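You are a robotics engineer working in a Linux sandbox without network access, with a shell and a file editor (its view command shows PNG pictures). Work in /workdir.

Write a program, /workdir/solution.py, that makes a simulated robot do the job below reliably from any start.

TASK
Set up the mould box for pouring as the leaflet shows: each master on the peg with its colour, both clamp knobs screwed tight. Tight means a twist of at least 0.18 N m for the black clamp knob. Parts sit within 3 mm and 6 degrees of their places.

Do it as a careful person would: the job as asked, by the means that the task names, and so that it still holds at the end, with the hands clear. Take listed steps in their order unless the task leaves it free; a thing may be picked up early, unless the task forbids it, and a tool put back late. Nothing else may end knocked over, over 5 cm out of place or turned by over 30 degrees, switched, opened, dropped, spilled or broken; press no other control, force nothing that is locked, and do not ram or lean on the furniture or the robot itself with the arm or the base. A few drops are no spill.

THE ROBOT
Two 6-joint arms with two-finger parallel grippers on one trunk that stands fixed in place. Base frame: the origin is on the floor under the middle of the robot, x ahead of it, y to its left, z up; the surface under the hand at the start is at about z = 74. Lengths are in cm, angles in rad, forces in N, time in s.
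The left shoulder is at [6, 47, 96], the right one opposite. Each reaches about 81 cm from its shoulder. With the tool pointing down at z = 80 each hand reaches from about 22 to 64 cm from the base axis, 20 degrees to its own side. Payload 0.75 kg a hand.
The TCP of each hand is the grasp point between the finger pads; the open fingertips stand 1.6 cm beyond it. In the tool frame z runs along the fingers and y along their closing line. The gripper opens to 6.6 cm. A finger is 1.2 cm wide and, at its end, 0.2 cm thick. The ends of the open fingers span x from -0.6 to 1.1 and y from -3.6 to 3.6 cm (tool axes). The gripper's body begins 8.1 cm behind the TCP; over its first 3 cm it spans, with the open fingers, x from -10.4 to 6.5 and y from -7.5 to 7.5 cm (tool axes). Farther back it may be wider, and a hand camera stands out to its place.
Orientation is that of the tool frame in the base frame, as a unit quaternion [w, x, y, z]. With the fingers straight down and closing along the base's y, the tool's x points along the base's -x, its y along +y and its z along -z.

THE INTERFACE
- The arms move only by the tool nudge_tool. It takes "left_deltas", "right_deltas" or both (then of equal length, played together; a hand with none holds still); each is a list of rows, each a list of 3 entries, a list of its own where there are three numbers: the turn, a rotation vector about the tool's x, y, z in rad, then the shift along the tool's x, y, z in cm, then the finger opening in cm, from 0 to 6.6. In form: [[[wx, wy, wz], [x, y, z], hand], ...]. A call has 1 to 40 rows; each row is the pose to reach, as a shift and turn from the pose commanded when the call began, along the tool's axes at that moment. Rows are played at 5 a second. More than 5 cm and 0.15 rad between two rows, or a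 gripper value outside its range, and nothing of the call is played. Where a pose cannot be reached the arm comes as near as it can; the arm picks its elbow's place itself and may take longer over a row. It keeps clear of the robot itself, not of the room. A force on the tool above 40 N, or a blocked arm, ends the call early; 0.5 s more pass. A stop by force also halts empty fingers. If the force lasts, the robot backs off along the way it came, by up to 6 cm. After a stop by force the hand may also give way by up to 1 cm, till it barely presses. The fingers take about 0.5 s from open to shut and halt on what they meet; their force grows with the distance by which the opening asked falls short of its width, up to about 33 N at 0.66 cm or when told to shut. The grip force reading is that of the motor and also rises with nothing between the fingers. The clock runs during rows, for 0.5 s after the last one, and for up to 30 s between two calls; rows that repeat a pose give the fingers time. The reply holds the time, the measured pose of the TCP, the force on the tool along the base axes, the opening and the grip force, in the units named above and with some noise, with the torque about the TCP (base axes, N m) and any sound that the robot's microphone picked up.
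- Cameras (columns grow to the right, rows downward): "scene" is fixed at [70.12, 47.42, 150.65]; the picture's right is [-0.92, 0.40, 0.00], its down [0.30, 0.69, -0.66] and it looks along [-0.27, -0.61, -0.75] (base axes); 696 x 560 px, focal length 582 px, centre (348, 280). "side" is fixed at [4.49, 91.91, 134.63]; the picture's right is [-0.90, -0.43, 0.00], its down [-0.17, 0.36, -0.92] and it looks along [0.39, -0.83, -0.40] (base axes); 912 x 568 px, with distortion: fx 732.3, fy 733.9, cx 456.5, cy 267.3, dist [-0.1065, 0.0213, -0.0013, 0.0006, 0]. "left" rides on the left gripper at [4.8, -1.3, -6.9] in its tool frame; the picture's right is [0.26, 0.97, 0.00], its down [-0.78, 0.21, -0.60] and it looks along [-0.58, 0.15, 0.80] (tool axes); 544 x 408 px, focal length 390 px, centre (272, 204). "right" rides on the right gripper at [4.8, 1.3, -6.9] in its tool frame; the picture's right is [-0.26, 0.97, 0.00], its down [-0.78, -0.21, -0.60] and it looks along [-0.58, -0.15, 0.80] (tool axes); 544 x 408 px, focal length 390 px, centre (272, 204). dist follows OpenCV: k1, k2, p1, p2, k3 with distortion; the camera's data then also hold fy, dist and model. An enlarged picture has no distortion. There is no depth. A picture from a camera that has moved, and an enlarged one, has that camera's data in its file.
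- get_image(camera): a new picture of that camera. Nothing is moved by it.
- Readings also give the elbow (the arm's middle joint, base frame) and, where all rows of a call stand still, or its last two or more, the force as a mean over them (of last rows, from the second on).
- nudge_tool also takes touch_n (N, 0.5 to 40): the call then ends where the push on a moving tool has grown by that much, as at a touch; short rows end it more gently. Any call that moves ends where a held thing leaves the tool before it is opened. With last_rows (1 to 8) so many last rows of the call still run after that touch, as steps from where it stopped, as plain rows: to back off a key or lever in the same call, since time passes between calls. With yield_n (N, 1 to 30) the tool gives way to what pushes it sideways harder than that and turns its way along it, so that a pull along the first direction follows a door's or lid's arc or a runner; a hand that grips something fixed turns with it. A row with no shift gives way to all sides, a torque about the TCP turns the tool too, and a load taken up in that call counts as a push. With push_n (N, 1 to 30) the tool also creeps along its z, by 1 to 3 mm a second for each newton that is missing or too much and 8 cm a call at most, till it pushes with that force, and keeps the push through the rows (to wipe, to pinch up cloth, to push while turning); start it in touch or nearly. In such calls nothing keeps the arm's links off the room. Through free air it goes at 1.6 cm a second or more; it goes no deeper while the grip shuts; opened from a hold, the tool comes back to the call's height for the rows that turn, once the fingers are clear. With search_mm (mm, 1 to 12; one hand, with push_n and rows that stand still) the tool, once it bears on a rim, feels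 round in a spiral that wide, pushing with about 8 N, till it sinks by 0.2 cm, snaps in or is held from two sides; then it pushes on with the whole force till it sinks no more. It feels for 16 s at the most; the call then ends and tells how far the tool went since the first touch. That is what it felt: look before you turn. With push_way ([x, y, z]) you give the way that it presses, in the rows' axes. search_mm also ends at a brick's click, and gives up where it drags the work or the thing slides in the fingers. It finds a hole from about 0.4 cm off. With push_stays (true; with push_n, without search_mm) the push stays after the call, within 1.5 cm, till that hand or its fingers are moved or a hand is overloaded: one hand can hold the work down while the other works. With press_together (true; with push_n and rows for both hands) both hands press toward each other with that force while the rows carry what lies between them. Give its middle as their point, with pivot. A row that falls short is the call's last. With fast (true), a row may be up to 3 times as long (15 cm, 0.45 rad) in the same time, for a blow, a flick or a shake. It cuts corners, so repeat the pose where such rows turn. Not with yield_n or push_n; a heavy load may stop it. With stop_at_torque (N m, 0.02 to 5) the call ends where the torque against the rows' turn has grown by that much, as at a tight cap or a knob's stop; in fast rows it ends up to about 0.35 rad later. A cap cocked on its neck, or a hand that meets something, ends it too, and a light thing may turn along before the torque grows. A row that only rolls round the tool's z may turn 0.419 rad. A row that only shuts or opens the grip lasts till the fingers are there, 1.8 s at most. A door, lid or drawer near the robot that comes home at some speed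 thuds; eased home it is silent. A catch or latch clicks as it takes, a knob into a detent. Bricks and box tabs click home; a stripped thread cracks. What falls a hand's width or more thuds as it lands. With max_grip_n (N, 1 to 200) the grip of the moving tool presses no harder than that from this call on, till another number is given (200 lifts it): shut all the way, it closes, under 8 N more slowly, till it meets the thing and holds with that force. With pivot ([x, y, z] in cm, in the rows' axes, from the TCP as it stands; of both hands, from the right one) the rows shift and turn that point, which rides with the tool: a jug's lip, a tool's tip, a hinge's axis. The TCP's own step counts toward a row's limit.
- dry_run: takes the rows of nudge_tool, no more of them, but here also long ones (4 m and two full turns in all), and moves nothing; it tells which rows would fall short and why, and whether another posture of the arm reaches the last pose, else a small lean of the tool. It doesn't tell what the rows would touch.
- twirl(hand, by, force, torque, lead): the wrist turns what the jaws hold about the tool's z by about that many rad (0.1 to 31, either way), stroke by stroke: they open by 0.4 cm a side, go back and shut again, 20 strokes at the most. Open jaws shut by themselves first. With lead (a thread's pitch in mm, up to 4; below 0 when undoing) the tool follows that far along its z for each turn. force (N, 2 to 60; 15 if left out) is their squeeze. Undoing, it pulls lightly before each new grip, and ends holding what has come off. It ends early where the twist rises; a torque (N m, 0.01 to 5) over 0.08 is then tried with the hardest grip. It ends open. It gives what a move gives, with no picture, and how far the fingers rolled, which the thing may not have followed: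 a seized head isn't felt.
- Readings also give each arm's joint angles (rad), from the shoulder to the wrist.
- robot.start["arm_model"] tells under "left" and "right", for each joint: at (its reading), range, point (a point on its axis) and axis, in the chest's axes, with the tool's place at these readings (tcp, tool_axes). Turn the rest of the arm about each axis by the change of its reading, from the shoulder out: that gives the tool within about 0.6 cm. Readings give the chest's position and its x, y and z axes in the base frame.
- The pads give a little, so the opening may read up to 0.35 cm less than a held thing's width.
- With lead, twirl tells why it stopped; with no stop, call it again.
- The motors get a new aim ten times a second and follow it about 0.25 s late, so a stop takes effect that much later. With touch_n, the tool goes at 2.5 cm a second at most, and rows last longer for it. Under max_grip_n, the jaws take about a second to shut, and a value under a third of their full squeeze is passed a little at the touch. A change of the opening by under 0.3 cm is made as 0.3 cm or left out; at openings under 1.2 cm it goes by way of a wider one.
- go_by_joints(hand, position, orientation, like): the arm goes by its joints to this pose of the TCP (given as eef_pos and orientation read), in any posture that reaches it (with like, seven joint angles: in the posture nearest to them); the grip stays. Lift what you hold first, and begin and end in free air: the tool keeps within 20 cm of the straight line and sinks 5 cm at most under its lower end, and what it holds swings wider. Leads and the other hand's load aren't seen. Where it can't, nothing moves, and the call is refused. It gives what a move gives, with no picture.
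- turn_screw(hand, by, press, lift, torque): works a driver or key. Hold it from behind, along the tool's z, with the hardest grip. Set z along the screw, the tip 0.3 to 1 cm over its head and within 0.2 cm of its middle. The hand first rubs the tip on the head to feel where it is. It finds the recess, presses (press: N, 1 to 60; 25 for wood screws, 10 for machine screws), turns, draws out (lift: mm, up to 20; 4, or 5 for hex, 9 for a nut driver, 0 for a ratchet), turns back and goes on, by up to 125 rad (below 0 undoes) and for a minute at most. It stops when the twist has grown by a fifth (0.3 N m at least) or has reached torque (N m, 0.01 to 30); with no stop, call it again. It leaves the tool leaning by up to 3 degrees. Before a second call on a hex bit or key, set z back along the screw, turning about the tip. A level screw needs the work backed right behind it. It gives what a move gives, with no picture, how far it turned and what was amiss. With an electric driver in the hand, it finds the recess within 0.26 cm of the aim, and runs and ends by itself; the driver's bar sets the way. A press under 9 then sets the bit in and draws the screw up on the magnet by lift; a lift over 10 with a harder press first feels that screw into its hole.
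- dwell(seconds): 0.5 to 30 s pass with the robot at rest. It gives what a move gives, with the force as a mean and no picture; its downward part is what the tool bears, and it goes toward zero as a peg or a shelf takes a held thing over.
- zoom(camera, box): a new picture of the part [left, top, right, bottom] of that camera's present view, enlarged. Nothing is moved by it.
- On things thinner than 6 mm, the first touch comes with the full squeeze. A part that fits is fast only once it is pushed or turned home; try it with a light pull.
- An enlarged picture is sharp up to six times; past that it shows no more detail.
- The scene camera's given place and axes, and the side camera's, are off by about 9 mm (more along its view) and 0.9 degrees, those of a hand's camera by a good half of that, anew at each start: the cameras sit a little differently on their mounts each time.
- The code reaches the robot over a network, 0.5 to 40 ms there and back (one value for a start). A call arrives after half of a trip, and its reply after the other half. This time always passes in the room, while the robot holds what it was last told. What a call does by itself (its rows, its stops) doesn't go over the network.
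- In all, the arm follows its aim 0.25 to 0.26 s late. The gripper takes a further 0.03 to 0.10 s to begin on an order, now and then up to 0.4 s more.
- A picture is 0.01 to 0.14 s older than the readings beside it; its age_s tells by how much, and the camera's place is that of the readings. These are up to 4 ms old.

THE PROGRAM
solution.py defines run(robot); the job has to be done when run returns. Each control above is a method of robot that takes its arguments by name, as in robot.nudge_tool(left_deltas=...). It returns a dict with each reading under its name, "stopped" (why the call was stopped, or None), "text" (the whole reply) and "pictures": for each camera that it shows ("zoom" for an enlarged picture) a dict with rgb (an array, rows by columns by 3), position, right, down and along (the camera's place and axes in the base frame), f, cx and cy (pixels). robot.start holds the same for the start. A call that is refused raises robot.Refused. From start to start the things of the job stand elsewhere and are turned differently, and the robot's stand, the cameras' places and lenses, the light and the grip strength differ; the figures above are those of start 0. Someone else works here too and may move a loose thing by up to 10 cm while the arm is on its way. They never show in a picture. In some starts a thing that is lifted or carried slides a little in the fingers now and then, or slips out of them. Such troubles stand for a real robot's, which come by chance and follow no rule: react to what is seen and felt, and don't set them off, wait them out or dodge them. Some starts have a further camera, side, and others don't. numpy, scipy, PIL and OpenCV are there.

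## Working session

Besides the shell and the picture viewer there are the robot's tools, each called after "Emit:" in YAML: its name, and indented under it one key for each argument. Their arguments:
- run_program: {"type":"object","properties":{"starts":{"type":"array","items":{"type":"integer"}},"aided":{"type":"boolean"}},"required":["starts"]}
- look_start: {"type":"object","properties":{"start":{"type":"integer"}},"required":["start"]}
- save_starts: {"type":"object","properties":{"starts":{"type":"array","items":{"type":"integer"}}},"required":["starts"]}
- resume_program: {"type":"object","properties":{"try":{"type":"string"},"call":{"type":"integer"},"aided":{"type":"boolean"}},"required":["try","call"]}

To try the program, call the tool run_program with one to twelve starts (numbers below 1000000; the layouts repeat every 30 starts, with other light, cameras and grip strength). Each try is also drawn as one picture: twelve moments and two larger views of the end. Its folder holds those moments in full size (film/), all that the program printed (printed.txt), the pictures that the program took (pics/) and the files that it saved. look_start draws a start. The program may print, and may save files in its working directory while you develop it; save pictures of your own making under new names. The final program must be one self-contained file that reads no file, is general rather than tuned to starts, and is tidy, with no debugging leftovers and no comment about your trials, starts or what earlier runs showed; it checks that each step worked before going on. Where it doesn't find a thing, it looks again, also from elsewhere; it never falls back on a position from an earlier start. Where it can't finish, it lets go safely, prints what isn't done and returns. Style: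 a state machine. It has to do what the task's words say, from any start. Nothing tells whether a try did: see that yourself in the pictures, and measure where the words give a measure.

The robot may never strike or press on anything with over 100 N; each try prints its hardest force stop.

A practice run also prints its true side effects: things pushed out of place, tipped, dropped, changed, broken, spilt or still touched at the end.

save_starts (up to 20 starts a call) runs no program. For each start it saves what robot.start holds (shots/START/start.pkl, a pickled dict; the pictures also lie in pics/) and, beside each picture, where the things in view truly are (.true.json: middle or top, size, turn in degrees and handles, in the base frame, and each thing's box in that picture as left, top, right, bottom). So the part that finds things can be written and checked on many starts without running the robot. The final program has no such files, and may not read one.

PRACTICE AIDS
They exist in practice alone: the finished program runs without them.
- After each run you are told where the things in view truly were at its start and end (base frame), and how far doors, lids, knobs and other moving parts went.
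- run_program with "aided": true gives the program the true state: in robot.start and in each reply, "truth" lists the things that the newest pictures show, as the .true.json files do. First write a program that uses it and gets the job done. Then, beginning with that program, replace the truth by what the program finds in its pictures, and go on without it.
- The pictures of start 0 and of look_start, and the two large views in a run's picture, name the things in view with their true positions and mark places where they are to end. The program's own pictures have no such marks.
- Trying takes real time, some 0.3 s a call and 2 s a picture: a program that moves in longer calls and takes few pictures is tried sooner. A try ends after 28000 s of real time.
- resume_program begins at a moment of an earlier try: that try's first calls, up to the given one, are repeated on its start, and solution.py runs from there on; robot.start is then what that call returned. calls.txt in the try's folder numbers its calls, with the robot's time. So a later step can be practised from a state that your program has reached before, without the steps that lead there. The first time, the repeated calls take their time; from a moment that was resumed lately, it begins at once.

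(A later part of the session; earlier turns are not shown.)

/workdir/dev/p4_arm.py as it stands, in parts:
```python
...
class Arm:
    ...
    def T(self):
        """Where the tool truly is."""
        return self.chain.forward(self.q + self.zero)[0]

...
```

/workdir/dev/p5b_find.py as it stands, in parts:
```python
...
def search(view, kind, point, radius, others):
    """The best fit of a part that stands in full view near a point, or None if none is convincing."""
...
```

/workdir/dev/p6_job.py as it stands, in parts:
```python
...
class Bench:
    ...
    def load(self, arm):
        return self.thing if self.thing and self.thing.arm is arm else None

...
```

```bash
cd /workdir/dev; cat p5_grasp.py p5b_find.py d_debug.py; cat ../l ../la ../rr; cat mk.sh ed.py
```

```text
# ---------------------------------------------------------------- parts and grasps

DOWN = pose(R=np.diag([-1.0, 1.0, -1.0]))
TIP = np.array([0.35, 0.0, 1.6])
ROUND = np.arange(24) * 15 * DEG

Kind = collections.namedtuple('Kind', 'width grip entry half play drop turns')
Kind.__doc__ = """width, grip: opening and squeeze of the fingers on the part; entry: its rise above the seat where it
meets its guide; half: how far from its middle the guides are; play: how far off it still enters, along and across; drop: how far it may slide home by itself;
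turns: the turns about the upright that leave it the same."""

KINDS = {
    'grey master': Kind(2.35, 200, PEG_TOP, 0, (0.12, 0.12), 0, ROUND),
    'yellow master': Kind(2.25, 200, PEG_TOP, 0, (0.12, 0.12), 0, ROUND),
    'red master': Kind(2.28, 200, PEG_TOP, 0, (0.12, 0.12), 0, ROUND),
    'long wall': Kind(0.5, 200, POST_TOP, 5.3, (0.11, 0.075), 2.0, (0, np.pi)),
    'short wall': Kind(0.5, 200, POST_TOP, 3.1, (0.11, 0.075), 2.0, (0, np.pi)),
    'cross': Kind(5.0, 200, ROD_TOP - WALL_TOP, ROD_X, (0.09, 0.09), 0, (0, np.pi)),
    'knob': Kind(2.9, 200, ROD_TOP - CROSS_TOP, 0, (0.1, 0.1), 0, ROUND),
    'cup': Kind(4.2, 10, 1.17, 0, (0.12, 0.12), 0, ROUND),
}

# The leaflet's steps: which part goes where in the base's frame.
STEPS = [
    ('grey master', flat(-PEG_X, 0, 0)), ('yellow master', flat(PEG_X, 0, 0)), ('red master', flat(0, 0, 0)),
    ('long wall', flat(0, LONG_SLOT, 0)), ('long wall', flat(0, -LONG_SLOT, 0)),
    ('short wall', flat(SHORT_SLOT, 0, 0, np.pi / 2)), ('short wall', flat(-SHORT_SLOT, 0, 0, np.pi / 2)),
    ('cross', flat(0, 0, WALL_TOP)),
    ('knob', flat(ROD_X, 0, CROSS_TOP)), ('knob', flat(-ROD_X, 0, CROSS_TOP)),
    ('cup', flat(0, 0, CROSS_TOP - 1.17)),
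]
CROSS_STEP = 7


def tool(p=(0, 0, 0), yaw=0.0, pitch=0.0, roll=0.0, deeper=0.0):
    """The tool with its fingertips at p, or that much deeper along the fingers."""
    lean = pose(R=turn([roll, 0, 0]) @ turn([0, -pitch, 0]))
    return flat(*p, yaw) @ lean @ DOWN @ pose(deeper * UP - TIP)


def back(T, distance):
    return T @ pose(-distance * UP)


def fits_grip(kind, width):
    """Whether shut fingers that read this opening have such a part between them."""
    return width > 0.12 and abs(width + 0.1 - KINDS[kind].width) < 0.5


def gape(kind, leaning):
    """How wide to open the fingers for a part that is to be leaned so."""
    return KINDS[kind].width + 1.6 + 8 * abs(leaning[1, 2])


def hand(T, opening):
    return finger_solids(round(min(opening, 6.6), 1)) + HAND_BODY, T


def lowest(bodies):
    return min((solid.points @ T[2, :3]).min() + T[2, 3] for solids, T in bodies for solid in solids)


@functools.lru_cache(maxsize=None)
def grasps(kind):
    """Ways to hold a part: (cost, the tool's pose in the part's frame)."""
    if 'master' in kind:
        height = 1.4 if 'yellow' in kind else 0.95
        return [(abs(pitch) / 10, tool((0, 0, height), yaw, pitch * DEG, deeper=0.35))
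                for yaw in ROUND for pitch in (0, 12, -12, 25, -25)]
    if 'wall' in kind:
        return [(abs(pitch) / 12 + abs(x) / (2.5 if 'long' in kind else 1) + (2.2 - depth), tool((x, 0, WALL_TOP - depth), yaw, pitch * DEG))
                for yaw in (0, np.pi) for pitch in (0, 12, -12, 24, -24) for x in (0, 1.3, -1.3) for depth in (2.2, 1.5)]
    if kind == 'cross':
        # In two opposite inner corners, so that it hangs in balance.
        return [(abs(pitch) / 8, tool((0, 0, 0.78), yaw * DEG, pitch * DEG, deeper=1.05))
                for yaw in (41.4, -41.4, 138.6, -138.6) for pitch in (0, 6, -6, 12, -12, 18, -18, 25, -25)]
    if kind == 'knob':
        return [(0, tool((0, 0, 0.35), yaw + np.pi / 2)) for yaw in ROUND[::4]]
    return [(abs(pitch) / 10, tool((0, 0, 3.0), yaw, pitch * DEG, deeper=0.7)) for yaw in ROUND for pitch in (0, 12, -12, 25, -25)]


# ---------------------------------------------------------------- finding things

LOOK_ALIKE = {'grey master': 'knob', 'knob': 'grey master'}
BEYOND = block('blue', (-0.5, 0.5), (-0.25, 0.25), (1, WALL_TOP))
TRAY_SPOTS = [(56, -27), (56, -43), (56, -12), (56, 12), (56, 27), (56, 40)]
SPOTS = [(56, -9), (56, 9), (56, 27), (56, -27), (56, -45), (56, 45), (38, -18), (38, 18), (36, 0), (36, -38), (36, 38),
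         (24, -16), (24, 16), (45, -58), (45, 58)]


def middle(kind):
    return np.array([0, 0, max(s.high[2] for s in SHAPES[kind]) / 2])


def spread_of(kind, T, shift, rise, tilt, spin, leaning=0.05):
    """Covariance of a part's pose; a round part has no spin to find, and a standing wall may lean."""
    axis = np.outer(T[:3, 2], T[:3, 2])
    spin = spin if KINDS[kind].half or kind == 'knob' else 1e-3
    P = np.diag(np.square([shift, shift, rise, 0, 0, 0]))
    P[3:, 3:] = tilt ** 2 * (np.eye(3) - axis) + spin ** 2 * axis
    if 'wall' in kind:
        P[3:, 3:] += leaning ** 2 * np.outer(T[:3, 0], T[:3, 0])
    return P


def convincing(fit, kind, others):
    """Whether a fit shows such a part and no shadow or look-alike: by its outline, its colour and its ends."""
    solids, view = SHAPES[kind], fit.view
    if fit.support < 0.65 or fit.count < 15:
        return False
    ends = [fit.hits[side * fit.points[:, 0] > solids[0].high[0] - 0.05] for side in (-1, 1) if KINDS[kind].half]
    beyond = [filling(view, [BEYOND], fit.T @ pose((side * (solids[0].high[0] + 1), 0, 0)), [(solids, fit.T), *others])[1]
              for side in (-1, 1) if 'wall' in kind]
    colour = filling(view, solids, fit.T, others)[1]
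    note('  convincing', kind, pr(fit.T)[[0, 1, 2, 5]], fit.support, fit.count, filling(view, solids, fit.T, ())[0], colour, [(len(h), int(h.sum())) for h in ends], np.array(beyond))  #D
    return colour > 0.2 and all(len(hits) < 4 or hits.mean() > 0.4 for hits in ends) and max(beyond, default=0) < 0.7


def search(view, kind, point, radius, others):
    """The best fit of a part that stands in full view near a point, or None if none is convincing."""
    solids, fits = SHAPES[kind], []
    guess = flat(*point[:2], TRAY + 0.9 * (kind == 'cross'))
    period = np.pi if KINDS[kind].half else np.pi / 3 if kind == 'knob' else 0.1
    for start in sweep(view, solids, guess, radius, np.arange(0, period - 0.01, np.pi / 18), 2, 0.3):
        fit = Fit(view, solids, start, spread_of(kind, start, 1, 0.5, 0.02, 0.2), others, (12, 6, 3, 3))
        if (fit.support > (0.85 if kind in LOOK_ALIKE else 0.68) and convincing(fit, kind, others)
                and filling(view, solids, fit.T, ())[0] > (0.85 if kind == 'cross' else 0.98)
                and clearance([(solids, fit.T)], others) > -0.4):
            fits.append(fit)
    return best_of(fits)


def search_base(view, solids, point, others=()):
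    """The best fit of the base anywhere near a point, or None."""
    spread = [1, 1, 1, 0.03, 0.03, 0.1]
    starts = sweep(view, solids, flat(*point[:2], PLATE), 13, np.arange(24) * np.pi / 24, 4)
    best = max((Fit(view, solids, T, spread, others) for T in starts), key=lambda f: f.support * min(f.count, 150), default=None)
    if best is None:
        return None
    # Only the pegs' colours tell one end from the other.
    ends = view.project(apply(best.T, [(x + np.cos(a), np.sin(a), 0.1) for x in (PEG_X, -PEG_X) for a in ROUND]))[0]
    x, y = np.clip(ends.round().astype(int), 0, view.size - 1).T
    yellow = view.coloured('yellow')[y, x].reshape(2, -1).mean(1)
    note('  search base', pr(best.T), best.support, best.count, yellow)  #D
    if abs(yellow[0] - yellow[1]) < 0.15:
        return None
    best = Fit(view, solids, best.T @ flat(0, 0, 0, np.pi * (yellow[1] > yellow[0])), spread, others)
    return best if best.support > 0.7 and best.count > 100 else None
import pickle, time
np.set_printoptions(precision=2, suppress=True, linewidth=220)
CLOCK = [0.0, 0, 0]; LAGS = []
def note(*a):
    with open('log.txt', 'a') as f:
        print(f'{CLOCK[0]:6.1f}', *[round(float(x), 3) if isinstance(x, (float, np.floating)) else x for x in a], file=f)
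def show(name, view, bodies=(), extra=None):
    CLOCK[1] += 1
    im = np.clip(view.rgb, 0, 255).astype(np.uint8)[:, :, ::-1].copy()
    bodies = list(bodies)
    for k, (S, T) in enumerate(bodies):
        o = Outline(view, S, T, bodies[:k] + bodies[k + 1:], spacing=6)
        if not len(o.points) or k > 3: continue
        o.search(3); g, m, _ = o.match(T, 1.2)
        for u, gg, mm in zip(o.pixel, g, m):
            cv2.circle(im, tuple(np.round(u * 8).astype(int)), 7, (0, 255, 0) if abs(gg) < 1.5 and mm > .08 else (255, 0, 255), -1, cv2.LINE_AA, 3)
    f = f'v{CLOCK[1]:03d}_{name.replace(" ", "_")}'
    cv2.imwrite(f + '.jpg', im, [cv2.IMWRITE_JPEG_QUALITY, 90])
    d = {k: v for k, v in view.__dict__.items() if k not in ('rgb', 'fixed', 'logs', 'hidden')}
    pickle.dump(dict(view=d, rgb=view.rgb.astype(np.uint8), poses=[T for S, T in bodies], extra=extra,
                     fixed=[([(s.material, s.points, s.weight) for s in S], T) for S, T in view.fixed]), open(f + '.pkl', 'wb'))
class Spy:
    def __init__(self, robot):
        self.seen = {}; self.robot = robot; self.start = robot.start; self.Refused = robot.Refused; self.truth = robot.start.get('truth'); CLOCK[0] = robot.start.get('time', 0)
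    def __getattr__(self, name):
        def call(**k):
            r = getattr(self.robot, name)(**k); CLOCK[2] += 1
            if r.get('time') is not None: CLOCK[0] = r['time']
            if r.get('truth'): self.truth = r['truth']
            if r.get('stopped'): note('STOPPED', name, r['stopped'])
            for line in r.get('text', '').split('\n'):
                if not line.startswith(('left_', 'right_', 'time', 'chest', 'stop', 'stops')) and 'joints allow' not in line and name not in ('zoom', 'get_image') and line.strip(): note('TEXT', line[:400])
            return r
        return call
    def true(self, name, i=0):
        if not self.truth: return np.eye(4)
        self.get_image(camera='scene')
        t = [t for t in self.truth if all(w in t['name'] for w in name.split())]
        if not t: return np.eye(4)
        t = t[i]
        return flat(*t['centre'][:2], t['foot_top_z'][0] + 1.4 * (name == 'base'), t['yaw'] * DEG)
    def all(self):
        self.get_image(camera='scene'); out = []
        for t in self.truth:
            self.seen[t['name'] + str(sum(u['name'] == t['name'] for u in out))] = t; out.append(t)
        return [(k, flat(*t['centre'][:2], t['foot_top_z'][0], t['yaw'] * DEG)) for t in out for k in KINDS if all(w in t['name'] for w in k.split())]
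    def nearest(self, kind, T):
        c = apply(T, middle(kind)); t = min((t for t in self.truth or [] if all(w in t['name'] for w in kind.split())), key=lambda t: norm(t['centre'] - c), default=None)
        return t and (t['centre'] - c, t.get('size'))
    def miss(self, kind, seat):
        if not self.truth: return None
        A = self.all(); t = [t for t in self.truth if 'base' in t['name']]
        if not t: return None
        t = t[0]; S = flat(*t['centre'][:2], PLATE, t['yaw'] * DEG) @ seat
        return min((pr(inverse(S) @ T) for k, T in A if k == kind), key=lambda d: norm(d[:3]), default=None)
def debug_robot(robot):
    global ROBOT
    ROBOT = Spy(robot); return ROBOT
def debug_save(state):
    note(f'== {state.__name__} call {CLOCK[2]} cpu {time.process_time():.0f} v{CLOCK[1] + 1}')
def pr(T): return np.r_[T[:3, 3], rotvec(T[:3, :3]) / DEG]
def po(A, B): return offset(A, B) * [1, 1, 1, 57.3, 57.3, 57.3]
#!/bin/bash
# l RUN [from-time [to-time]] [grep -v pattern]
cat /workdir/runs/$1*/log.txt | awk -v a=${2:-0} -v b=${3:-99999} '$1>=a && $1<=b' | sed 's/  */ /g;s/\[ /[/g;s/ \]/]/g;s/np.float64//g;s/array//g' | grep -v "${4:-^$}" | cut -c1-${W:-200}
#!/bin/bash
# la RUN PATTERN before after [grep -v]
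t=$(grep "$2" /workdir/runs/$1*/log.txt | sed -n ${N:-1}p | awk '{print int($1)}')
W=${W:-165} /workdir/l $1 $((t-$3)) $((t+$4)) "${5:-trim\|convincing\|[0-9] base \|near base}"
#!/bin/bash
export OMP_NUM_THREADS=1 OPENBLAS_NUM_THREADS=1
cd /workdir; python3 dev/r2.py $1_a $2 033_start45 033_start46 033_start60 033_start61 034_start62 034_start64 034_start66 & python3 dev/r2.py $1_b $2 034_start63 034_start65 034_start67 034_start68 034_start69; wait
#!/bin/bash
# mk.sh [RUN CALL [STATE]] ; EXTRA=file
cd /workdir/dev; cat p0_head.py p1_solid.py p2_shapes.py p3_vision.py p4_arm.py p5_grasp.py p5b_find.py p6_job.py p7_states.py d_debug.py $EXTRA > ../solution.py
if [ -n "$1" ]; then echo "RESUME = '$(ls /workdir/runs/$1*/s$(printf %04d $2).pkl)', ${3:-None}" >> ../solution.py; fi
python3 -m py_compile ../solution.py
def sub(f,a,b,n=1):
    f='/workdir/dev/'+f
    s=open(f).read(); assert s.count(a)>=1,(f,a); open(f,'w').write(s.replace(a,b) if n==0 else s.replace(a,b,n))
def between(f,a,b,new):
    f='/workdir/dev/'+f
    s=open(f).read(); i=s.index(a); j=s.index(b,i); open(f,'w').write(s[:i]+new+s[j:])
```

```bash
cd /workdir; ls runs | tail -20; for r in 035_start64 035_start68 035_start66; do echo == $r; grep -n "STOPPED\|SETBACK" runs/$r*/log.txt | cut -c1-250; done; ls runs/035_start64*/ | grep -v "^v" | head -20
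```

```text
031_start45
032_start45
033_start45
033_start46
033_start60
033_start61
034_start62
034_start63
034_start64
034_start65
034_start66
034_start67
034_start68
034_start69
035_start63
035_start64
035_start65
035_start66
035_start68
035_start69
== 035_start64
249: 296.8 STOPPED nudge_tool stopped in row 27 (left hand): the arm was blocked (hand on the other arm); the commanded pose is now the measured one
250: 296.8 SETBACK stopped in row 27 (left hand): the arm was blocked (hand on the other arm); the commanded pose is now the measured one
446: 645.7 STOPPED nudge_tool stopped in row 36 (right hand): the torque grew by the amount asked; the commanded pose is now the measured one
523: 767.3 SETBACK the knob does not go in
568: 951.0 STOPPED nudge_tool stopped in row 13 (right hand): the torque grew by the amount asked; the commanded pose is now the measured one
== 035_start68
13:  30.6 STOPPED nudge_tool stopped in row 1 (right hand): the held thing left the tool; the commanded pose is now the measured one
14:  30.6 SETBACK stopped in row 1 (right hand): the held thing left the tool; the commanded pose is now the measured one
327: 370.4 STOPPED nudge_tool stopped in row 14 (left hand): the arm was blocked (hand on the other arm); the commanded pose is now the measured one
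328: 370.4 SETBACK stopped in row 14 (left hand): the arm was blocked (hand on the other arm); the commanded pose is now the measured one
361: 415.3 SETBACK the short wall is not home
383: 494.3 SETBACK the short wall is not to be seen
410: 582.8 SETBACK the short wall is not to be seen
436: 661.6 SETBACK the short wall is not to be seen
453: 744.5 SETBACK the short wall is not to be seen
482: 832.7 SETBACK the short wall is not to be seen
504: 915.9 SETBACK the short wall is not to be seen
522: 999.0 SETBACK the short wall is not to be seen
548:1077.8 SETBACK the short wall is not to be seen
== 035_start66
104: 140.0 SETBACK the grey master is not to be seen in the hand
411: 490.9 STOPPED nudge_tool stopped in row 2 (left hand): the force on the tool passed its limit at 40 N (the readings are from after the stop); the commanded pose is now the measured one
412: 490.9 SETBACK stopped in row 2 (left hand): the force on the tool passed its limit at 40 N (the readings are from after the stop); the commanded pose is now the measured one
447: 550.9 STOPPED nudge_tool stopped in row 40 (right hand): the torque grew by the amount asked; the commanded pose is now the measured one
451: 563.4 STOPPED nudge_tool stopped in row 11 (right hand): the torque grew by the amount asked; the commanded pose is now the measured one
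455: 576.0 STOPPED nudge_tool stopped in row 12 (right hand): the torque grew by the amount asked; the commanded pose is now the measured one
459: 588.5 STOPPED nudge_tool stopped in row 11 (right hand): the torque grew by the amount asked; the commanded pose is now the measured one
466: 622.9 STOPPED nudge_tool stopped in row 7 (right hand): the torque grew by the amount asked; the commanded pose is now the measured one
470: 630.2 STOPPED nudge_tool stopped in row 6 (right hand): the torque grew by the amount asked; the commanded pose is now the measured one
480: 660.1 STOPPED nudge_tool stopped in row 12 (right hand): the torque grew by the amount asked; the commanded pose is now the measured one
490: 690.4 STOPPED nudge_tool stopped in row 13 (right hand): the held thing left the tool; the commanded pose is now the measured one
491: 690.4 SETBACK stopped in row 13 (right hand): the held thing left the tool; the commanded pose is now the measured one
505: 727.2 STOPPED nudge_tool stopped in row 16 (right hand): the torque grew by the amount asked; the commanded pose is now the measured one
515: 756.6 STOPPED nudge_tool stopped in row 13 (right hand): the held thing left the tool; the commanded pose is now the measured one
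516: 756.6 SETBACK stopped in row 13 (right hand): the held thing left the tool; the commanded pose is now the measured one
527: 778.8 SETBACK the knob is not to be seen in its place
558: 876.4 SETBACK the knob is not to be seen in the hand
580: 912.7 SETBACK the knob is not to be seen in the hand
605: 951.0 SETBACK the knob is not to be seen in the hand
627: 981.2 SETBACK the knob is not to be seen in the hand
657:1068.1 STOPPED nudge_tool stopped in row 28 (right hand): the torque grew by the amount asked; the commanded pose is now the measured one
661:1087.1 STOPPED nudge_tool stopped in row 29 (right hand): the torque grew by the amount asked; the commanded pose is now the measured one
665:1103.5 STOPPED nudge_tool stopped in row 19 (right hand): the torque grew by the amount asked; the commanded pose is now the measured one
669:1123.1 STOPPED nudge_tool stopped in row 28 (right hand): the torque grew by the amount asked; the commanded pose is now the measured one
675:1140.3 STOPPED nudge_tool stopped in row 25 (right hand): the torque grew by the amount asked; the commanded pose is now the measured one
697:1191.9 SETBACK the knob is not to be seen
708:1288.6 SETBACK the knob is not to be seen
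724:1369.0 SETBACK the knob is not to be seen
733:1453.6 SETBACK the knob is not to be seen
742:1531.8 SETBACK the knob is not to be seen
753:1609.5 SETBACK the knob is not to be seen
772:1695.4 SETBACK the knob is not to be seen
783:1785.6 SETBACK the knob is not to be seen
791:1871.8 SETBACK the knob is not to be seen
806:1961.7 SETBACK the knob is not to be seen
calls.txt
film
film.png
log.txt
pics
printed.txt
solution.py
```

```bash
cd /workdir; ./l 035_start64 278 300 "trim\|convincing"; echo; ./l 035_start68 355 372 "trim\|convincing"; echo; ./l 035_start66 470 500 "trim\|convincing"; head -5 runs/035_start64/calls.txt | cut -c1-300; awk '$0 ~ / 29[0-9]\./' runs/035_start64/calls.txt | cut -c1-200
```

```text
 280.8 see long wall 0.983 116 [0.08 -0.12 0.15 0.09 0.78 -0.15]
 282.8 see close long wall 0.921 178 [-0.04 0.12 0.03 -0.17 -0.49 0.24]
 286.5 at grasp [0.1 -0.12 0.08 -0.03 -0.14 -0.12] width 0.41
 289.0 == carry call 234 cpu 53 v84
 289.0 seat [0. -3.83 0. 0. 0. 0.] 0.0
 289.0 watch [4.75 3.67 2.08 1.72 1.44 1.28 1.17 1.16]
 296.8 STOPPED nudge_tool stopped in row 27 (left hand): the arm was blocked (hand on the other arm); the commanded pose is now the measured one
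 296.8 SETBACK stopped in row 27 (left hand): the arm was blocked (hand on the other arm); the commanded pose is now the measured one
 296.8 == recover call 237 cpu 53 v84

 356.9 see close short wall 0.836 116 [0.05 0.07 -0.06 0.06 -1.25 0.03]
 360.0 at grasp [-0.05 0.04 -0.18 -0.1 -0.03 -0.32] width 0.39
 362.7 == carry call 298 cpu 64 v113
 362.7 seat [-6.04 0. 0. 0. 0. 90.] 1.5
 362.7 watch [1.46 1.38 1.39 1.36 1.76 1.44 1.25 1.25]
 370.4 STOPPED nudge_tool stopped in row 14 (left hand): the arm was blocked (hand on the other arm); the commanded pose is now the measured one
 370.4 SETBACK stopped in row 14 (left hand): the arm was blocked (hand on the other arm); the commanded pose is now the measured one
 370.4 == recover call 301 cpu 64 v113

 470.2 home [0.03 -0.04 0.23 -0.24 -0.15 -0.07] [-1.0, -0.2, 0.3]
 471.2 base 0.87 559 [-0.05 -0.31 -0.32 -0.33 0.23 -0.18]
 471.2 near base 0.812 323 [0.07 0.29 0.26 0.39 -0.19 0.14] [0.04 0.07 0.14]
 471.2 measure cross [0.83 0.87] [0. 0.01 -0. 0.02 0.13 0.08] [-0. 0.03 -0.04]
 473.8 released 5.8
 475.1 == check call 402 cpu 82 v149
 475.1 base 0.878 581 [-0.09 -0.27 -0.34 -0.4 0.2 -0.13]
 475.1 near base 0.814 449 [0.1 0.27 0.3 0.28 -0.19 0.06] [0.03 0.06 0.17]
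 475.1 measure cross [0.83 0.92] [-0.02 0.08 0.1 -0.08 -0.02 0.1] [-0. 0.02 -0.05]
 475.1 CHECK cross [0.08 -0.05 0.05 0.02 0.11 0.1] [0.07 0.04] true [0.07 -0.07 -0. -0. -0. -180.]
 475.1 == tick_off call 405 cpu 83 v152
 475.1 == next_step call 405 cpu 83 v152
 475.1 == bring_base call 405 cpu 83 v152
 475.1 drag left [30.06 2.61 135.26] 1.321 tip [-0.08 0.07 4.94] -0.995 by [-0.06 -3.61 0.]
 484.2 base 0.881 518 [-0.07 -0.15 -0.1 -0.76 0.29 -0.08]
 484.2 learn left [-0. 0. -0.05 -0.29 -0.08 -0.] chi 0.121
 488.4 handle width 4.94 [-0.12 -0.09 0.19 -0.3 0.03 0.17]
 489.6 dragged [0.74 0.85 0.22 1. 0.18 0.42] [-4.7, 15.9, 8.9]
 490.9 STOPPED nudge_tool stopped in row 2 (left hand): the force on the tool passed its limit at 40 N (the readings are from after the stop); the commanded pose is now the measured one
 490.9 SETBACK stopped in row 2 (left hand): the force on the tool passed its limit at 40 N (the readings are from after the stop); the commanded pose is now the measured one
 490.9 == recover call 413 cpu 85 v153
 497.5 == bring_base call 417 cpu 85 v153
 497.5 == resume call 417 cpu 85 v153
 497.5 == survey call 417 cpu 85 v153
 497.5 == next_step call 417 cpu 85 v153
 497.5 == pick call 417 cpu 85 v153
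 497.5 plan knob right tip [0. 0. 0.35] way [0. 0. -1.] lean 0.0 45.168
1 2.6 s nudge_tool
2 2.6 s get_image
3 5.5 s nudge_tool
4 5.5 s get_image
5 8.9 s nudge_tool
236 290.9 s nudge_tool
237 296.8 s nudge_tool
```

```bash
cd /workdir; python3 - <<'E'
import pickle,numpy as np
np.set_printoptions(precision=2,suppress=True,linewidth=200)
s=pickle.load(open('shots/0/start.pkl','rb'))
print(s.keys())
for side in ('left','right'):
    m=s['arm_model'][side]
    for k,v in m.items(): print(side,k,np.array(v).round(2).tolist())
E
```

```text
dict_keys(['stopped', 'text', 'time', 'left_eef_pos', 'left_orientation', 'left_force', 'left_ft_torque', 'left_gripper_width', 'left_gripper_force', 'left_joint angles', 'left_elbow', 'right_eef_pos', 'right_orientation', 'right_force', 'right_ft_torque', 'right_gripper_width', 'right_gripper_force', 'right_joint angles', 'right_elbow', 'chest position', 'chest axes', 'pictures', 'arm_model'])
left at [0.94, 0.47, 0.0, 1.12, -0.0, 1.57, 0.94]
left range [[-3.05, 3.05], [-1.82, 1.22], [0.0, 0.0], [0.03, 3.11], [-3.05, 3.05], [-1.83, 2.2], [-3.05, 3.05]]
left point [[6.0, 47.0, -4.8], [6.0, 47.0, 0.0], [6.0, 47.0, 0.0], [17.0, 31.78, 24.14], [28.72, 15.57, 23.84], [34.57, 7.47, 23.69], [34.48, 7.62, 13.22]]
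left axis [[0.0, 0.0, -1.0], [0.81, 0.59, 0.0], [0.0, 0.0, 0.0], [0.81, 0.59, 0.0], [-0.59, 0.81, 0.01], [0.81, 0.59, 0.0], [0.01, -0.01, 1.0]]Traceback (most recent call last):
  File "<stdin>", line 7, in <module>
numpy._core._exceptions._UFuncOutputCastingError: Cannot cast ufunc 'multiply' output from dtype('float64') to dtype('bool') with casting rule 'same_kind'
```

```bash
cd /workdir; sed -n 232,240p runs/035_start64/calls.txt; sed -n 297,303p runs/035_start68/calls.txt; cat > dev/hp.py <<'E'
import sys,glob,pickle,numpy as np
from scipy.spatial.transform import Rotation
np.set_printoptions(precision=1,suppress=True,linewidth=200)
r=sys.argv[1]
for n in sys.argv[2:]:
    f=glob.glob(f'/workdir/runs/{r}*/v{int(n):03d}_*.pkl')[0]
    d=pickle.load(open(f,'rb'))
    print(f.split('/')[-1],[(T[:3,3],'z',T[:3,2].round(2),'x',T[:3,0].round(2)) for S,T in d['fixed']])
E
python3 dev/hp.py 035_start64 79 80 81 82 83 84 85 86 87| sed 's/array//g'; python3 dev/hp.py 035_start68 109 110 111 112 113 114 115 116| sed 's/array//g'
```

```text
232 286.5 s nudge_tool
233 287.8 s nudge_tool
234 289.0 s nudge_tool
235 289.9 s nudge_tool
236 290.9 s nudge_tool
237 296.8 s nudge_tool
238 302.4 s nudge_tool
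239 303.1 s nudge_tool
240 306.2 s nudge_tool
297 361.4 s nudge_tool
298 362.7 s nudge_tool
299 366.3 s nudge_tool
300 367.2 s nudge_tool
301 370.4 s nudge_tool
302 375.8 s nudge_tool
303 379.1 s nudge_tool
v079_base.pkl [(([ 42.5, -11.3,  91.1]), 'z', ([-0.4,  0.3, -0.8]), 'x', ([ 0.7, -0.5, -0.5])), (([32.6, -0.2, 83.9]), 'z', ([ 0., -0., -1.]), 'x', ([ 0.2,  1. , -0. ]))]
v080_near.pkl [(([32.6, -0.2, 83.9]), 'z', ([ 0., -0., -1.]), 'x', ([ 0.2,  1. , -0. ]))]
v081_far.pkl [(([ 42.7, -11.2,  91.2]), 'z', ([-0.4,  0.3, -0.8]), 'x', ([ 0.7, -0.5, -0.5])), (([32.6, -0.2, 83.9]), 'z', ([ 0., -0., -1.]), 'x', ([ 0.2,  1. , -0. ]))]
v082_long_wall.pkl [(([65.1, 25.4, 91.9]), 'z', ([ 0.1, -0.4, -0.9]), 'x', ([-0.1, -0.9,  0.4]))]
v083_long_wall.pkl [(([65.4, 27.1, 80.8]), 'z', ([ 0.1, -0.4, -0.9]), 'x', ([-0.1, -0.9,  0.4]))]
v084_base.pkl [(([ 35.5, -13.7,  90.6]), 'z', ([-0.3,  0.4, -0.8]), 'x', ([ 0.5, -0.7, -0.5])), (([25.2,  0.9, 88.8]), 'z', ([ 0.1,  0.4, -0.9]), 'x', ([0.2, 0.9, 0.4]))]
v085_base.pkl [(([ 35.5, -13.7,  90.6]), 'z', ([-0.3,  0.4, -0.8]), 'x', ([ 0.5, -0.7, -0.5])), (([25.2,  0.7, 85.8]), 'z', ([ 0.1,  0.4, -0.9]), 'x', ([0.2, 0.9, 0.4]))]
v086_near.pkl [(([25.2,  0.7, 85.8]), 'z', ([ 0.1,  0.4, -0.9]), 'x', ([0.2, 0.9, 0.4]))]
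v087_far.pkl [(([ 35.8, -13.6,  90.7]), 'z', ([-0.3,  0.4, -0.8]), 'x', ([ 0.5, -0.7, -0.5])), (([25.2,  0.7, 85.8]), 'z', ([ 0.1,  0.4, -0.9]), 'x', ([0.2, 0.9, 0.4]))]
v109_near.pkl [(([34.3,  4.6, 86.5]), 'z', ([-0.,  0., -1.]), 'x', ([-0.6,  0.8,  0. ]))]
v110_far.pkl [(([ 25.6, -11. ,  95.6]), 'z', ([ 0.1,  0.3, -0.9]), 'x', ([-0.2, -0.9, -0.3])), (([34.3,  4.6, 86.5]), 'z', ([-0.,  0., -1.]), 'x', ([-0.6,  0.8,  0. ]))]
v111_short_wall.pkl [(([50. , 20.4, 91.5]), 'z', ([-0., -0., -1.]), 'x', ([-0.9,  0.5,  0. ]))]
v112_short_wall.pkl [(([55.7, 17.6, 82.1]), 'z', ([-0., -0., -1.]), 'x', ([-0.,  1., -0.]))]
v113_base.pkl [(([ 31.2, -17.5,  91.8]), 'z', ([-0.2,  0.5, -0.9]), 'x', ([ 0.3, -0.8, -0.5])), (([25.3, -2.4, 88.9]), 'z', ([ 0.,  0., -1.]), 'x', ([-0.6,  0.8,  0. ]))]
v114_base.pkl [(([ 31.2, -17.5,  91.8]), 'z', ([-0.2,  0.5, -0.9]), 'x', ([ 0.3, -0.8, -0.5])), (([24.8, -2.6, 85.9]), 'z', ([ 0.,  0., -1.]), 'x', ([-0.6,  0.8,  0. ]))]
v115_near.pkl [(([24.8, -2.6, 85.9]), 'z', ([ 0.,  0., -1.]), 'x', ([-0.6,  0.8,  0. ]))]
v116_far.pkl [(([ 31.3, -17.5,  91.9]), 'z', ([-0.2,  0.5, -0.8]), 'x', ([ 0.3, -0.8, -0.5])), (([24.8, -2.6, 85.9]), 'z', ([ 0.,  0., -1.]), 'x', ([-0.6,  0.8,  0. ]))]
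```

```bash
cd /workdir; grep -h "drag" runs/03[345]*/log.txt | sed 's/  */ /g' | cut -c1-130 | tail -60; ./v 035_start66 3 500 152 153 154
```

```text
 78.6 dragged [-0.31 -0.44 -0.46 -0.36 0.07 1.22] [4.0, -9.0, -4.4]
 500.8 drag right [30.08 0.34 38.33] 3.88 tip [0.08 0.07 4.94] -0.995 by [-0.08 -7.34 0. ]
 518.2 dragged [-0.78 1.13 0.34 1.66 0.17 -0.31] [3.5, 13.1, -1.5]
 519.1 dragged [-0.72 0.54 0.34 1.42 -0.03 1.46] [-0.2, 11.2, -2.7]
 520.0 dragged [-0.71 0.53 0.35 1.42 -0.03 1.46] [-3.7, 6.1, 0.5]
 12.4 drag right [ 50.3 -3.08 -94.7 ] 13.72 tip [ 5.9 -3.68 2.6 ] -1.0 by [-21.3 0. 0. ]
 28.6 dragged [ 0.8 -1.01 -1.03 -1.29 0.35 -3.66] [5.9, 4.5, -6.0]
 29.7 dragged [ 0.65 -0.85 -0.84 -1.53 0.44 -3.83] [1.8, -5.0, -4.9]
 31.1 dragged [ 0.32 -0.37 -0.53 -1.45 0.51 -2.62] [1.5, -5.8, -3.5]
 37.9 drag left [ 30.43 -3.7 -98.16] 3.647 tip [-5.9 -3.68 2.6 ] -1.0 by [-1.43 5.7 0. ]
 52.2 dragged [-0.36 -0.38 -0.64 0.06 -0.04 -1.29] [3.0, -8.8, 0.1]
 454.6 drag left [ 28.95 0.55 -102.28] 3.999 tip [0.08 0.07 4.94] -0.995 by [-0.45 -6.55 0. ]
 471.2 dragged [ 1.28 1.18 -0.14 1.47 -0.03 0.1 ] [-3.9, 16.5, 4.1]
 472.4 dragged [ 1.27 0.46 -0.12 1.08 -0.42 0.43] [-1.6, 17.9, 8.0]
 473.5 dragged [ 0.99 0.21 0.03 0.96 -0.54 1.19] [0.3, 14.0, -1.0]
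 16.5 drag right [ 53.55 0.83 141.62] 21.738 tip [5.9 3.68 2.6 ] -0.921 by [-17.66 0. 0. ]
 41.6 drag left [ 42.52 2.29 141.41] 10.706 tip [5.9 3.68 2.6 ] -1.0 by [-12.52 0. 0. ]
 45.6 drag left [ 48.51 0.06 134.14] 16.432 tip [5.9 3.68 2.6 ] -1.0 by [-18.51 0. 0. ]
 68.6 drag left [ 29.91 0.78 134.13] 0.17 tip [ 5.9 -3.68 2.6 ] -1.0 by [0.09 2.22 0. ]
 73.0 drag left [ 36.1 3.41 136.44] 4.131 tip [5.9 3.68 2.6 ] -1.0 by [-6.1 0. 0. ]
 82.4 dragged [ 1.79 1.05 -0.99 0.88 -0.33 2.75] [8.4, -4.0, -0.4]
 83.5 dragged [ 0.49 0.54 -0.8 1.26 -0.23 2.31] [4.1, 3.7, -1.4]
 84.7 dragged [-0.05 0.31 -0.8 1.22 0.01 2.17] [3.1, 2.0, -1.0]
 144.9 drag right [ 31.25 4.35 142.86] 0.101 tip [5.9 3.68 2.6 ] -1.0 by [-1.25 -1.35 0. ]
 159.3 dragged [ 0.27 -0.34 -1.01 -0.58 0.11 0.97] [5.6, 10.3, -2.7]
 470.4 drag left [ 30.7 3.48 145.97] 0.91 tip [-0.08 0.07 4.94] -0.995 by [-0.7 -3.48 0. ]
 484.9 dragged [1.18 1.21 0.23 1.22 0.01 0.17] [-4.8, 14.8, 6.7]
 486.1 dragged [ 1.14 0.59 0.21 1.03 -0.18 1.04] [-3.1, 17.9, 10.2]
 487.3 dragged [ 1.1 0.44 0.21 1.2 -0.51 1.23] [-0.5, 15.5, 8.0]
 10.2 drag right [ 49.48 -11.97 143.32] 21.372 tip [5.9 3.68 2.6 ] -1.0 by [-19.48 0. 0. ]
 24.3 dragged [ 0.99 -0.83 -0.85 -1.29 -0.11 -1.11] [5.3, 3.2, -1.3]
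 25.4 dragged [ 0.01 -0.42 -0.8 -1.39 0.09 -0.39] [2.9, 0.3, -2.9]
 30.9 drag left [ 31.15 -12.5 133.08] 12.542 tip [ 5.9 -3.68 2.6 ] -1.0 by [-1.65 15.5 0. ]
 46.7 dragged [-0.54 -0.33 -0.64 0.01 0.54 -0.78] [2.6, -6.5, -6.7]
 47.5 dragged [-0.47 -0.07 -0.62 0.38 0.5 -1.04] [1.0, -4.8, -7.7]
 294.2 dragged [ 0.35 0.41 -0. -0.06 -0.32 0.85] [8.7, -3.5, 0.1]
 475.1 drag left [ 30.06 2.61 135.26] 1.321 tip [-0.08 0.07 4.94] -0.995 by [-0.06 -3.61 0. ]
 489.6 dragged [0.74 0.85 0.22 1. 0.18 0.42] [-4.7, 15.9, 8.9]
 14.3 drag right [51.33 -4.63 47.2 ] 19.18 tip [-5.9 3.68 2.6 ] -1.0 by [-21.33 0. 0. ]
 29.7 dragged [ 1.22 -1. -1.21 -1.5 -0.07 -0.5 ] [3.9, 0.1, -2.5]
 36.6 drag left [29.88 -3.55 45.03] 1.835 tip [5.9 3.68 2.6 ] -1.0 by [0.12 4.55 0. ]
 45.9 dragged [-1.32 -0.34 -1.66 1.19 1.14 -0.3 ] [1.9, -8.8, -0.2]
 47.0 dragged [-0.21 0.36 -1.36 1.47 1.19 -1.13] [-2.0, 0.3, -3.1]
 108.3 drag left [32.55 1.38 34.31] 0.792 tip [-5.9 3.68 2.6 ] -1.0 by [-2.55 -0.38 0. ]
 127.7 dragged [ 2.03 0.61 -0.39 -0.14 -0.38 1.12] [9.0, -6.0, -1.5]
 128.8 dragged [ 0.86 0.57 -0.45 0.58 -0.06 2.16] [5.6, -1.2, -2.4]
 129.9 dragged [-0.32 0.22 -0.35 0.7 0.23 1.15] [0.6, 7.4, -5.2]
 10.0 drag right [ 49.04 -11.29 9.52] 18.214 tip [-5.9 3.68 2.6 ] -1.0 by [-19.04 0. 0. ]
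 25.4 dragged [ 0.51 -0.99 -1.34 -1.56 0.37 0.44] [4.7, 4.4, -9.1]
 26.3 dragged [-0.06 -0.45 -0.99 -1.51 0.5 -0.98] [1.1, -1.8, -8.9]
 32.9 drag right [ 31.41 -11.25 9.9 ] 9.547 tip [-5.9 3.68 2.6 ] -1.0 by [-1.41 12.25 0. ]
 151.2 drag right [30.95 -4.6 -7.08] 3.13 tip [-5.9 3.68 2.6 ] -1.0 by [-0.95 5.6 0. ]
 164.5 dragged [ 1.48 -1.31 -1.35 -1.64 -0.15 -2.47] [-1.8, -9.9, -0.3]
 165.8 dragged [ 0.76 -0.33 -1.33 -1.47 0.13 -0.8 ] [-0.3, -6.9, -1.1]
 167.0 dragged [ 0.03 -0.1 -1.29 -1.53 0.05 0.35] [0.0, -4.7, -4.1]
 342.2 dragged [ 0.46 0.24 -0.02 -0.13 -0.32 0.43] [6.7, -3.0, -0.3]
 553.8 drag left [ 29.21 -0.47 -10.03] 0.292 tip [ 0.08 -0.07 4.94] -0.995 by [ 1.79 -1.53 0. ]
 568.5 dragged [-1.03 0.27 -0.2 1.17 0.64 -0.25] [-10.3, 14.3, 5.8]
 569.4 dragged [-0.72 -0.12 -0.19 1.13 0.78 -0.22] [-10.9, 14.3, 4.8]
 570.3 dragged [-0.57 -0.27 -0.17 0.83 0.67 -0.38] [-9.8, 12.1, 4.8]
```

View /workdir/pics/a.png

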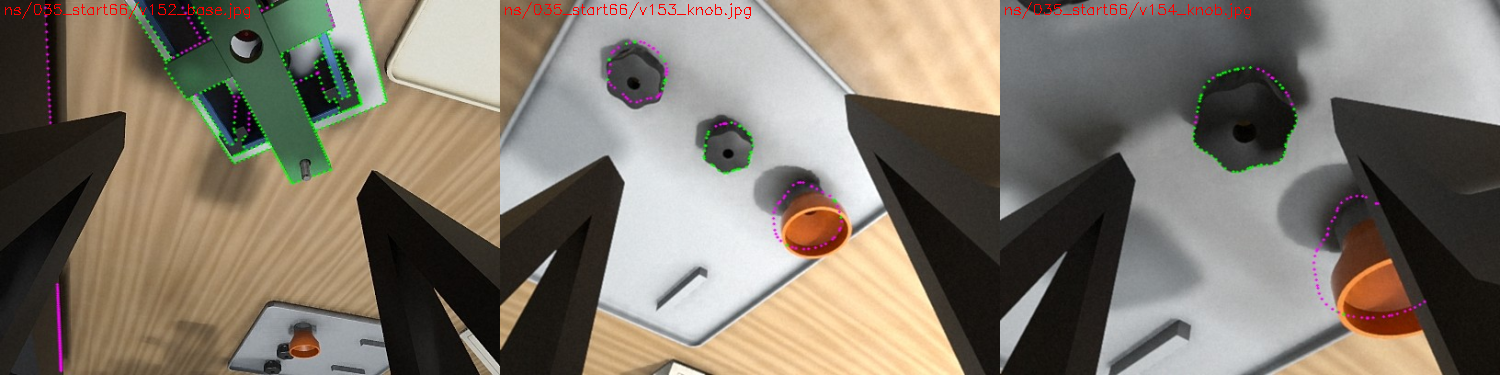

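```bash
cd /workdir; cat > dev/riv.py <<'E'
import sys,glob,re
for f in sorted(glob.glob('/workdir/runs/'+sys.argv[1]+'*/log.txt')):
    L=[re.sub(r'\s+',' ',l).replace('[ ','[').replace(' ]',']').strip() for l in open(f)]
    st=''
    for i,l in enumerate(L):
        if '== ' in l: st=l.split()[2]
        if ' measure ' in l and i+1<len(L) and 'slid?' in L[i+1]:
            j=i+1; out=[]
            while j<len(L) and 'slid?' in L[j]: out.append(L[j].split('slid? ')[1]); j+=1
            first=re.search(r'\[[^\]]*\]',l).group(0)
            nxt=L[j] if j<len(L) else ''
            tr=re.search(r'true (\[[^\]]*\])',nxt)
            print(f.split('/')[-2][4:],l.split()[0],st[:6],' '.join(l.split('measure ')[1].split('[')[0].split()),first,'->',[re.search(r'\[[^\]]*\]',o).group(0) for o in out], ('WON '+out[-2].split('] ')[1]) if len(out)>1 else '', 'SB' if 'SETBACK' in nxt else '')
E
python3 dev/riv.py 035 | sed "s/'//g" | cut -c1-170 | head -90
```

```text
start63 171.7 check grey master [0.65 1.] -> [[0.69 1.]]  
start63 264.2 seat_p long wall [0.57 0.96] -> [[1. 0.98]]  
start63 268.7 check long wall [0.66 0.92] -> [[0.92 0.84]]  
start63 303.5 seat_p long wall [1. 0.69] -> [[1. 0.72]]  
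start63 457.4 insert short wall [0.92 0.7] -> [[0.92 0.87]]  
start63 460.9 seat_p short wall [0.87 0.71] -> [[0.95 0.75]]  
start63 986.5 check knob [0.51 0.88] -> [[0.54 0.89]]  
start63 1021.0 insert cup [0.84 0.61] -> [[0.95 0.86]]  
start63 1029.0 insert cup [0.81 0.72] -> [[0.77 0.8]]  
start63 1033.9 insert cup [0.89 0.59] -> [[0.9 0.58]]  
start63 1041.3 insert cup [0.66 0.61] -> [[0.81 0.56]]  
start63 1065.5 check cup [0.17 0.45] -> [[0.58 0.81], [0.87 0.84]] WON [0.27 0.07 0.47 12.89 -21.65 -0.53] 
start64 152.7 insert grey master [0.75 0.53] -> [[0.77 0.59]]  
start64 268.1 seat_p long wall [0.77 0.66] -> [[0.82 0.87]]  
start64 367.8 seat_p short wall [0.66 0.94] -> [[0.67 0.92]]  
start64 723.0 insert knob [0.97 0.33] -> [[1. 1.]]  
start64 1001.0 check knob [0.59 0.77] -> [[0.95 0.96]]  
start64 1031.2 insert cup [1. 0.59] -> [[1. 0.86]]  
start65 259.1 insert red master [0.7 1.] -> [[0.82 0.94]]  
start65 300.7 seat_p long wall [0.72 0.62] -> [[0.71 0.64]]  
start65 341.6 seat_p long wall [0.72 1.] -> [[0.94 0.98]]  
start65 426.1 check short wall [0.89 0.69] -> [[0.92 0.83]]  
start65 706.6 check knob [0.39 0.65] -> [[0.44 0.7]]  SB
start65 728.9 check knob [0.43 0.73] -> [[0.56 0.86], [0.49 0.93]] WON [-0.17 -0.13 -0.17 -4.7 9.06 -0.95] 
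start65 821.0 insert knob [0.53] -> [[0.54]]  SB
start65 843.1 insert knob [0.57 1.] -> [[0.58 1.]]  
start65 849.6 insert knob [0.46 0.64] -> [[0.5 0.9], [0.53 0.9]] WON [-0.1 -0.03 -1.48 0.08 0.21 -0.21] 
start65 981.5 check knob [0.4 0.74] -> [[0.72 0.69], [0.75 0.69]] WON [0.21 0.12 1.64 0.02 0.07 -8.13] 
start65 1093.9 insert knob [0.51] -> [[0.59], [0.56]] WON [-0.06 0.07 0.1 -0. -0. 0.08] SB
start65 1116.3 insert knob [0.47] -> [[0.51]]  SB
start65 1136.0 insert knob [0.45 0.85] -> [[0.49 0.85]]  
start65 1141.0 insert knob [0.39 0.59] -> [[0.43 0.62]]  SB
start65 1162.2 insert knob [0.39 1.] -> [[0.4 1.]]  SB
start65 1182.5 insert knob [0.43] -> [[0.48]]  SB
start66 140.0 insert grey master [1. 0.4] -> [[1. 0.48]]  SB
start66 340.2 seat_p long wall [0.93 0.6] -> [[0.96 0.69], [0.95 0.7]] WON [-0. -0. 0.02 -0.35 -0.28 -0.04] 
start66 432.4 seat_p short wall [0.57 0.81] -> [[0.57 0.83]]  
start66 436.6 check short wall [0.68 0.96] -> [[0.7 0.95]]  
start66 522.0 insert knob [0.93 0.61] -> [[0.92 0.64]]  
start66 778.8 check knob [0.39 1.] -> [[0.39 1.]]  SB
start66 876.4 insert knob [0.33 0.3] -> [[0.72 0.5], [0.75 0.58]] WON [0.55 0.27 0. 0.91 -0.68 -2.06] SB
start66 900.9 insert knob [0.28] -> [[0.67 0.58], [0.68 0.58]] WON [0.53 0.25 0.03 0.44 -0.35 -1.75] 
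start66 912.7 insert knob [0.57 0.3] -> [[0.57], [0.56]] WON [-0.11 -0.11 0.22 -0.01 0.03 0.18] SB
start66 936.1 insert knob [0.66 0.7] -> [[0.65 0.7]]  
start66 945.2 insert knob [0.49 0.79] -> [[0.48 0.8]]  
start66 951.0 insert knob [0.57 0.35] -> [[0.46 0.5]]  SB
start66 973.4 insert knob [0.63 0.48] -> [[0.65 0.6], [0.64 0.55]] WON [0.01 0.01 -0.03 0.6 -0.71 -0.56] 
start66 981.2 insert knob [0.51 0.24] -> [[0.39 0.69], [0.53 0.65]] WON [-0.09 -0.29 -1.35 -0.75 0.81 -3.23] SB
start66 1004.9 insert knob [0.66 0.62] -> [[0.67 0.68]]  
start66 1019.2 insert knob [0.58 0.36] -> [[0.56 0.85], [0.57 0.82]] WON [-0.01 -0.23 -1.57 -0.46 0.5 -8.06] 
start68 168.1 check grey master [0.64 0.89] -> [[0.69 0.89]]  
start68 276.1 check long wall [0.67 0.85] -> [[0.67 0.93]]  
start68 341.6 insert short wall [0.84 0.7] -> [[0.84 0.81]]  
start68 345.0 seat_p short wall [0.93 0.71] -> [[0.94 0.79]]  
start68 409.1 seat_p short wall [0.6 0.54] -> [[0.6 0.46]]  
start68 415.3 check short wall [0.74 0.48] -> [[0.83 0.64], [0.83 0.67]] WON [0.29 -0.43 0.06 -6.4 -4.22 0.35] 
start69 284.9 seat_p red master [0.67 1.] -> [[0.82 0.91]]  
start69 399.5 seat_p long wall [0.75 0.65] -> [[0.74 0.65]]  
start69 490.9 seat_p short wall [0.59 0.95] -> [[0.61 0.95]]  
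start69 494.9 check short wall [0.66 0.94] -> [[0.85 0.97]]  
start69 1070.8 check knob [0.45 0.98] -> [[0.52 0.98]]  
start69 1110.8 insert cup [0.73 0.3] -> [[0.68 0.48], [0.74 0.53]] WON [0.03 0.12 0.55 2.66 -1.37 0.03] SB
start69 1135.2 insert cup [0.68 0.32] -> [[0.65 0.44]]  SB
start69 1156.0 insert cup [0.63 0.48] -> [[0.67 0.55]]  SB
start69 1176.1 insert cup [0.63 0.83] -> [[0.64 0.84]]  
start69 1185.5 insert cup [0.41 0.75] -> [[0.62 0.62]]  SB
start69 1209.8 insert cup [0.38 0.17] -> [[0.41 0.3], [0.4 0.38]] WON [0.47 1.05 0.63 20.84 -10.67 0.1] SB
start69 1233.6 insert cup [0.41 0.15] -> [[0.27 0.58], [0.31 0.58]] WON [-0.71 -0.53 0.73 -24.02 12.49 -0.24] SB
start69 1259.1 insert cup [0.38 0.11] -> [[0.31 0.39], [0.29 0.44]] WON [-0.44 -0.8 0.58 -15.93 8.14 -0.21] SB
start69 1281.4 insert cup [0.34 0.12] -> [[0.53 0.23], [0.5 0.17]] WON [0.05 -0.03 0.55 0.02 0.01 0.02] SB
start69 1303.5 insert cup [0.36 0.17] -> [[0.46 0.25], [0.47 0.29]] WON [-0.01 -0.08 0.81 0.18 -0.12 0.01] SB
start69 1325.5 insert cup [0.37 0.19] -> [[0.5 0.29], [0.49 0.33]] WON [-0.2 -0.54 0.42 -9.43 4.84 -0.07] SB
```

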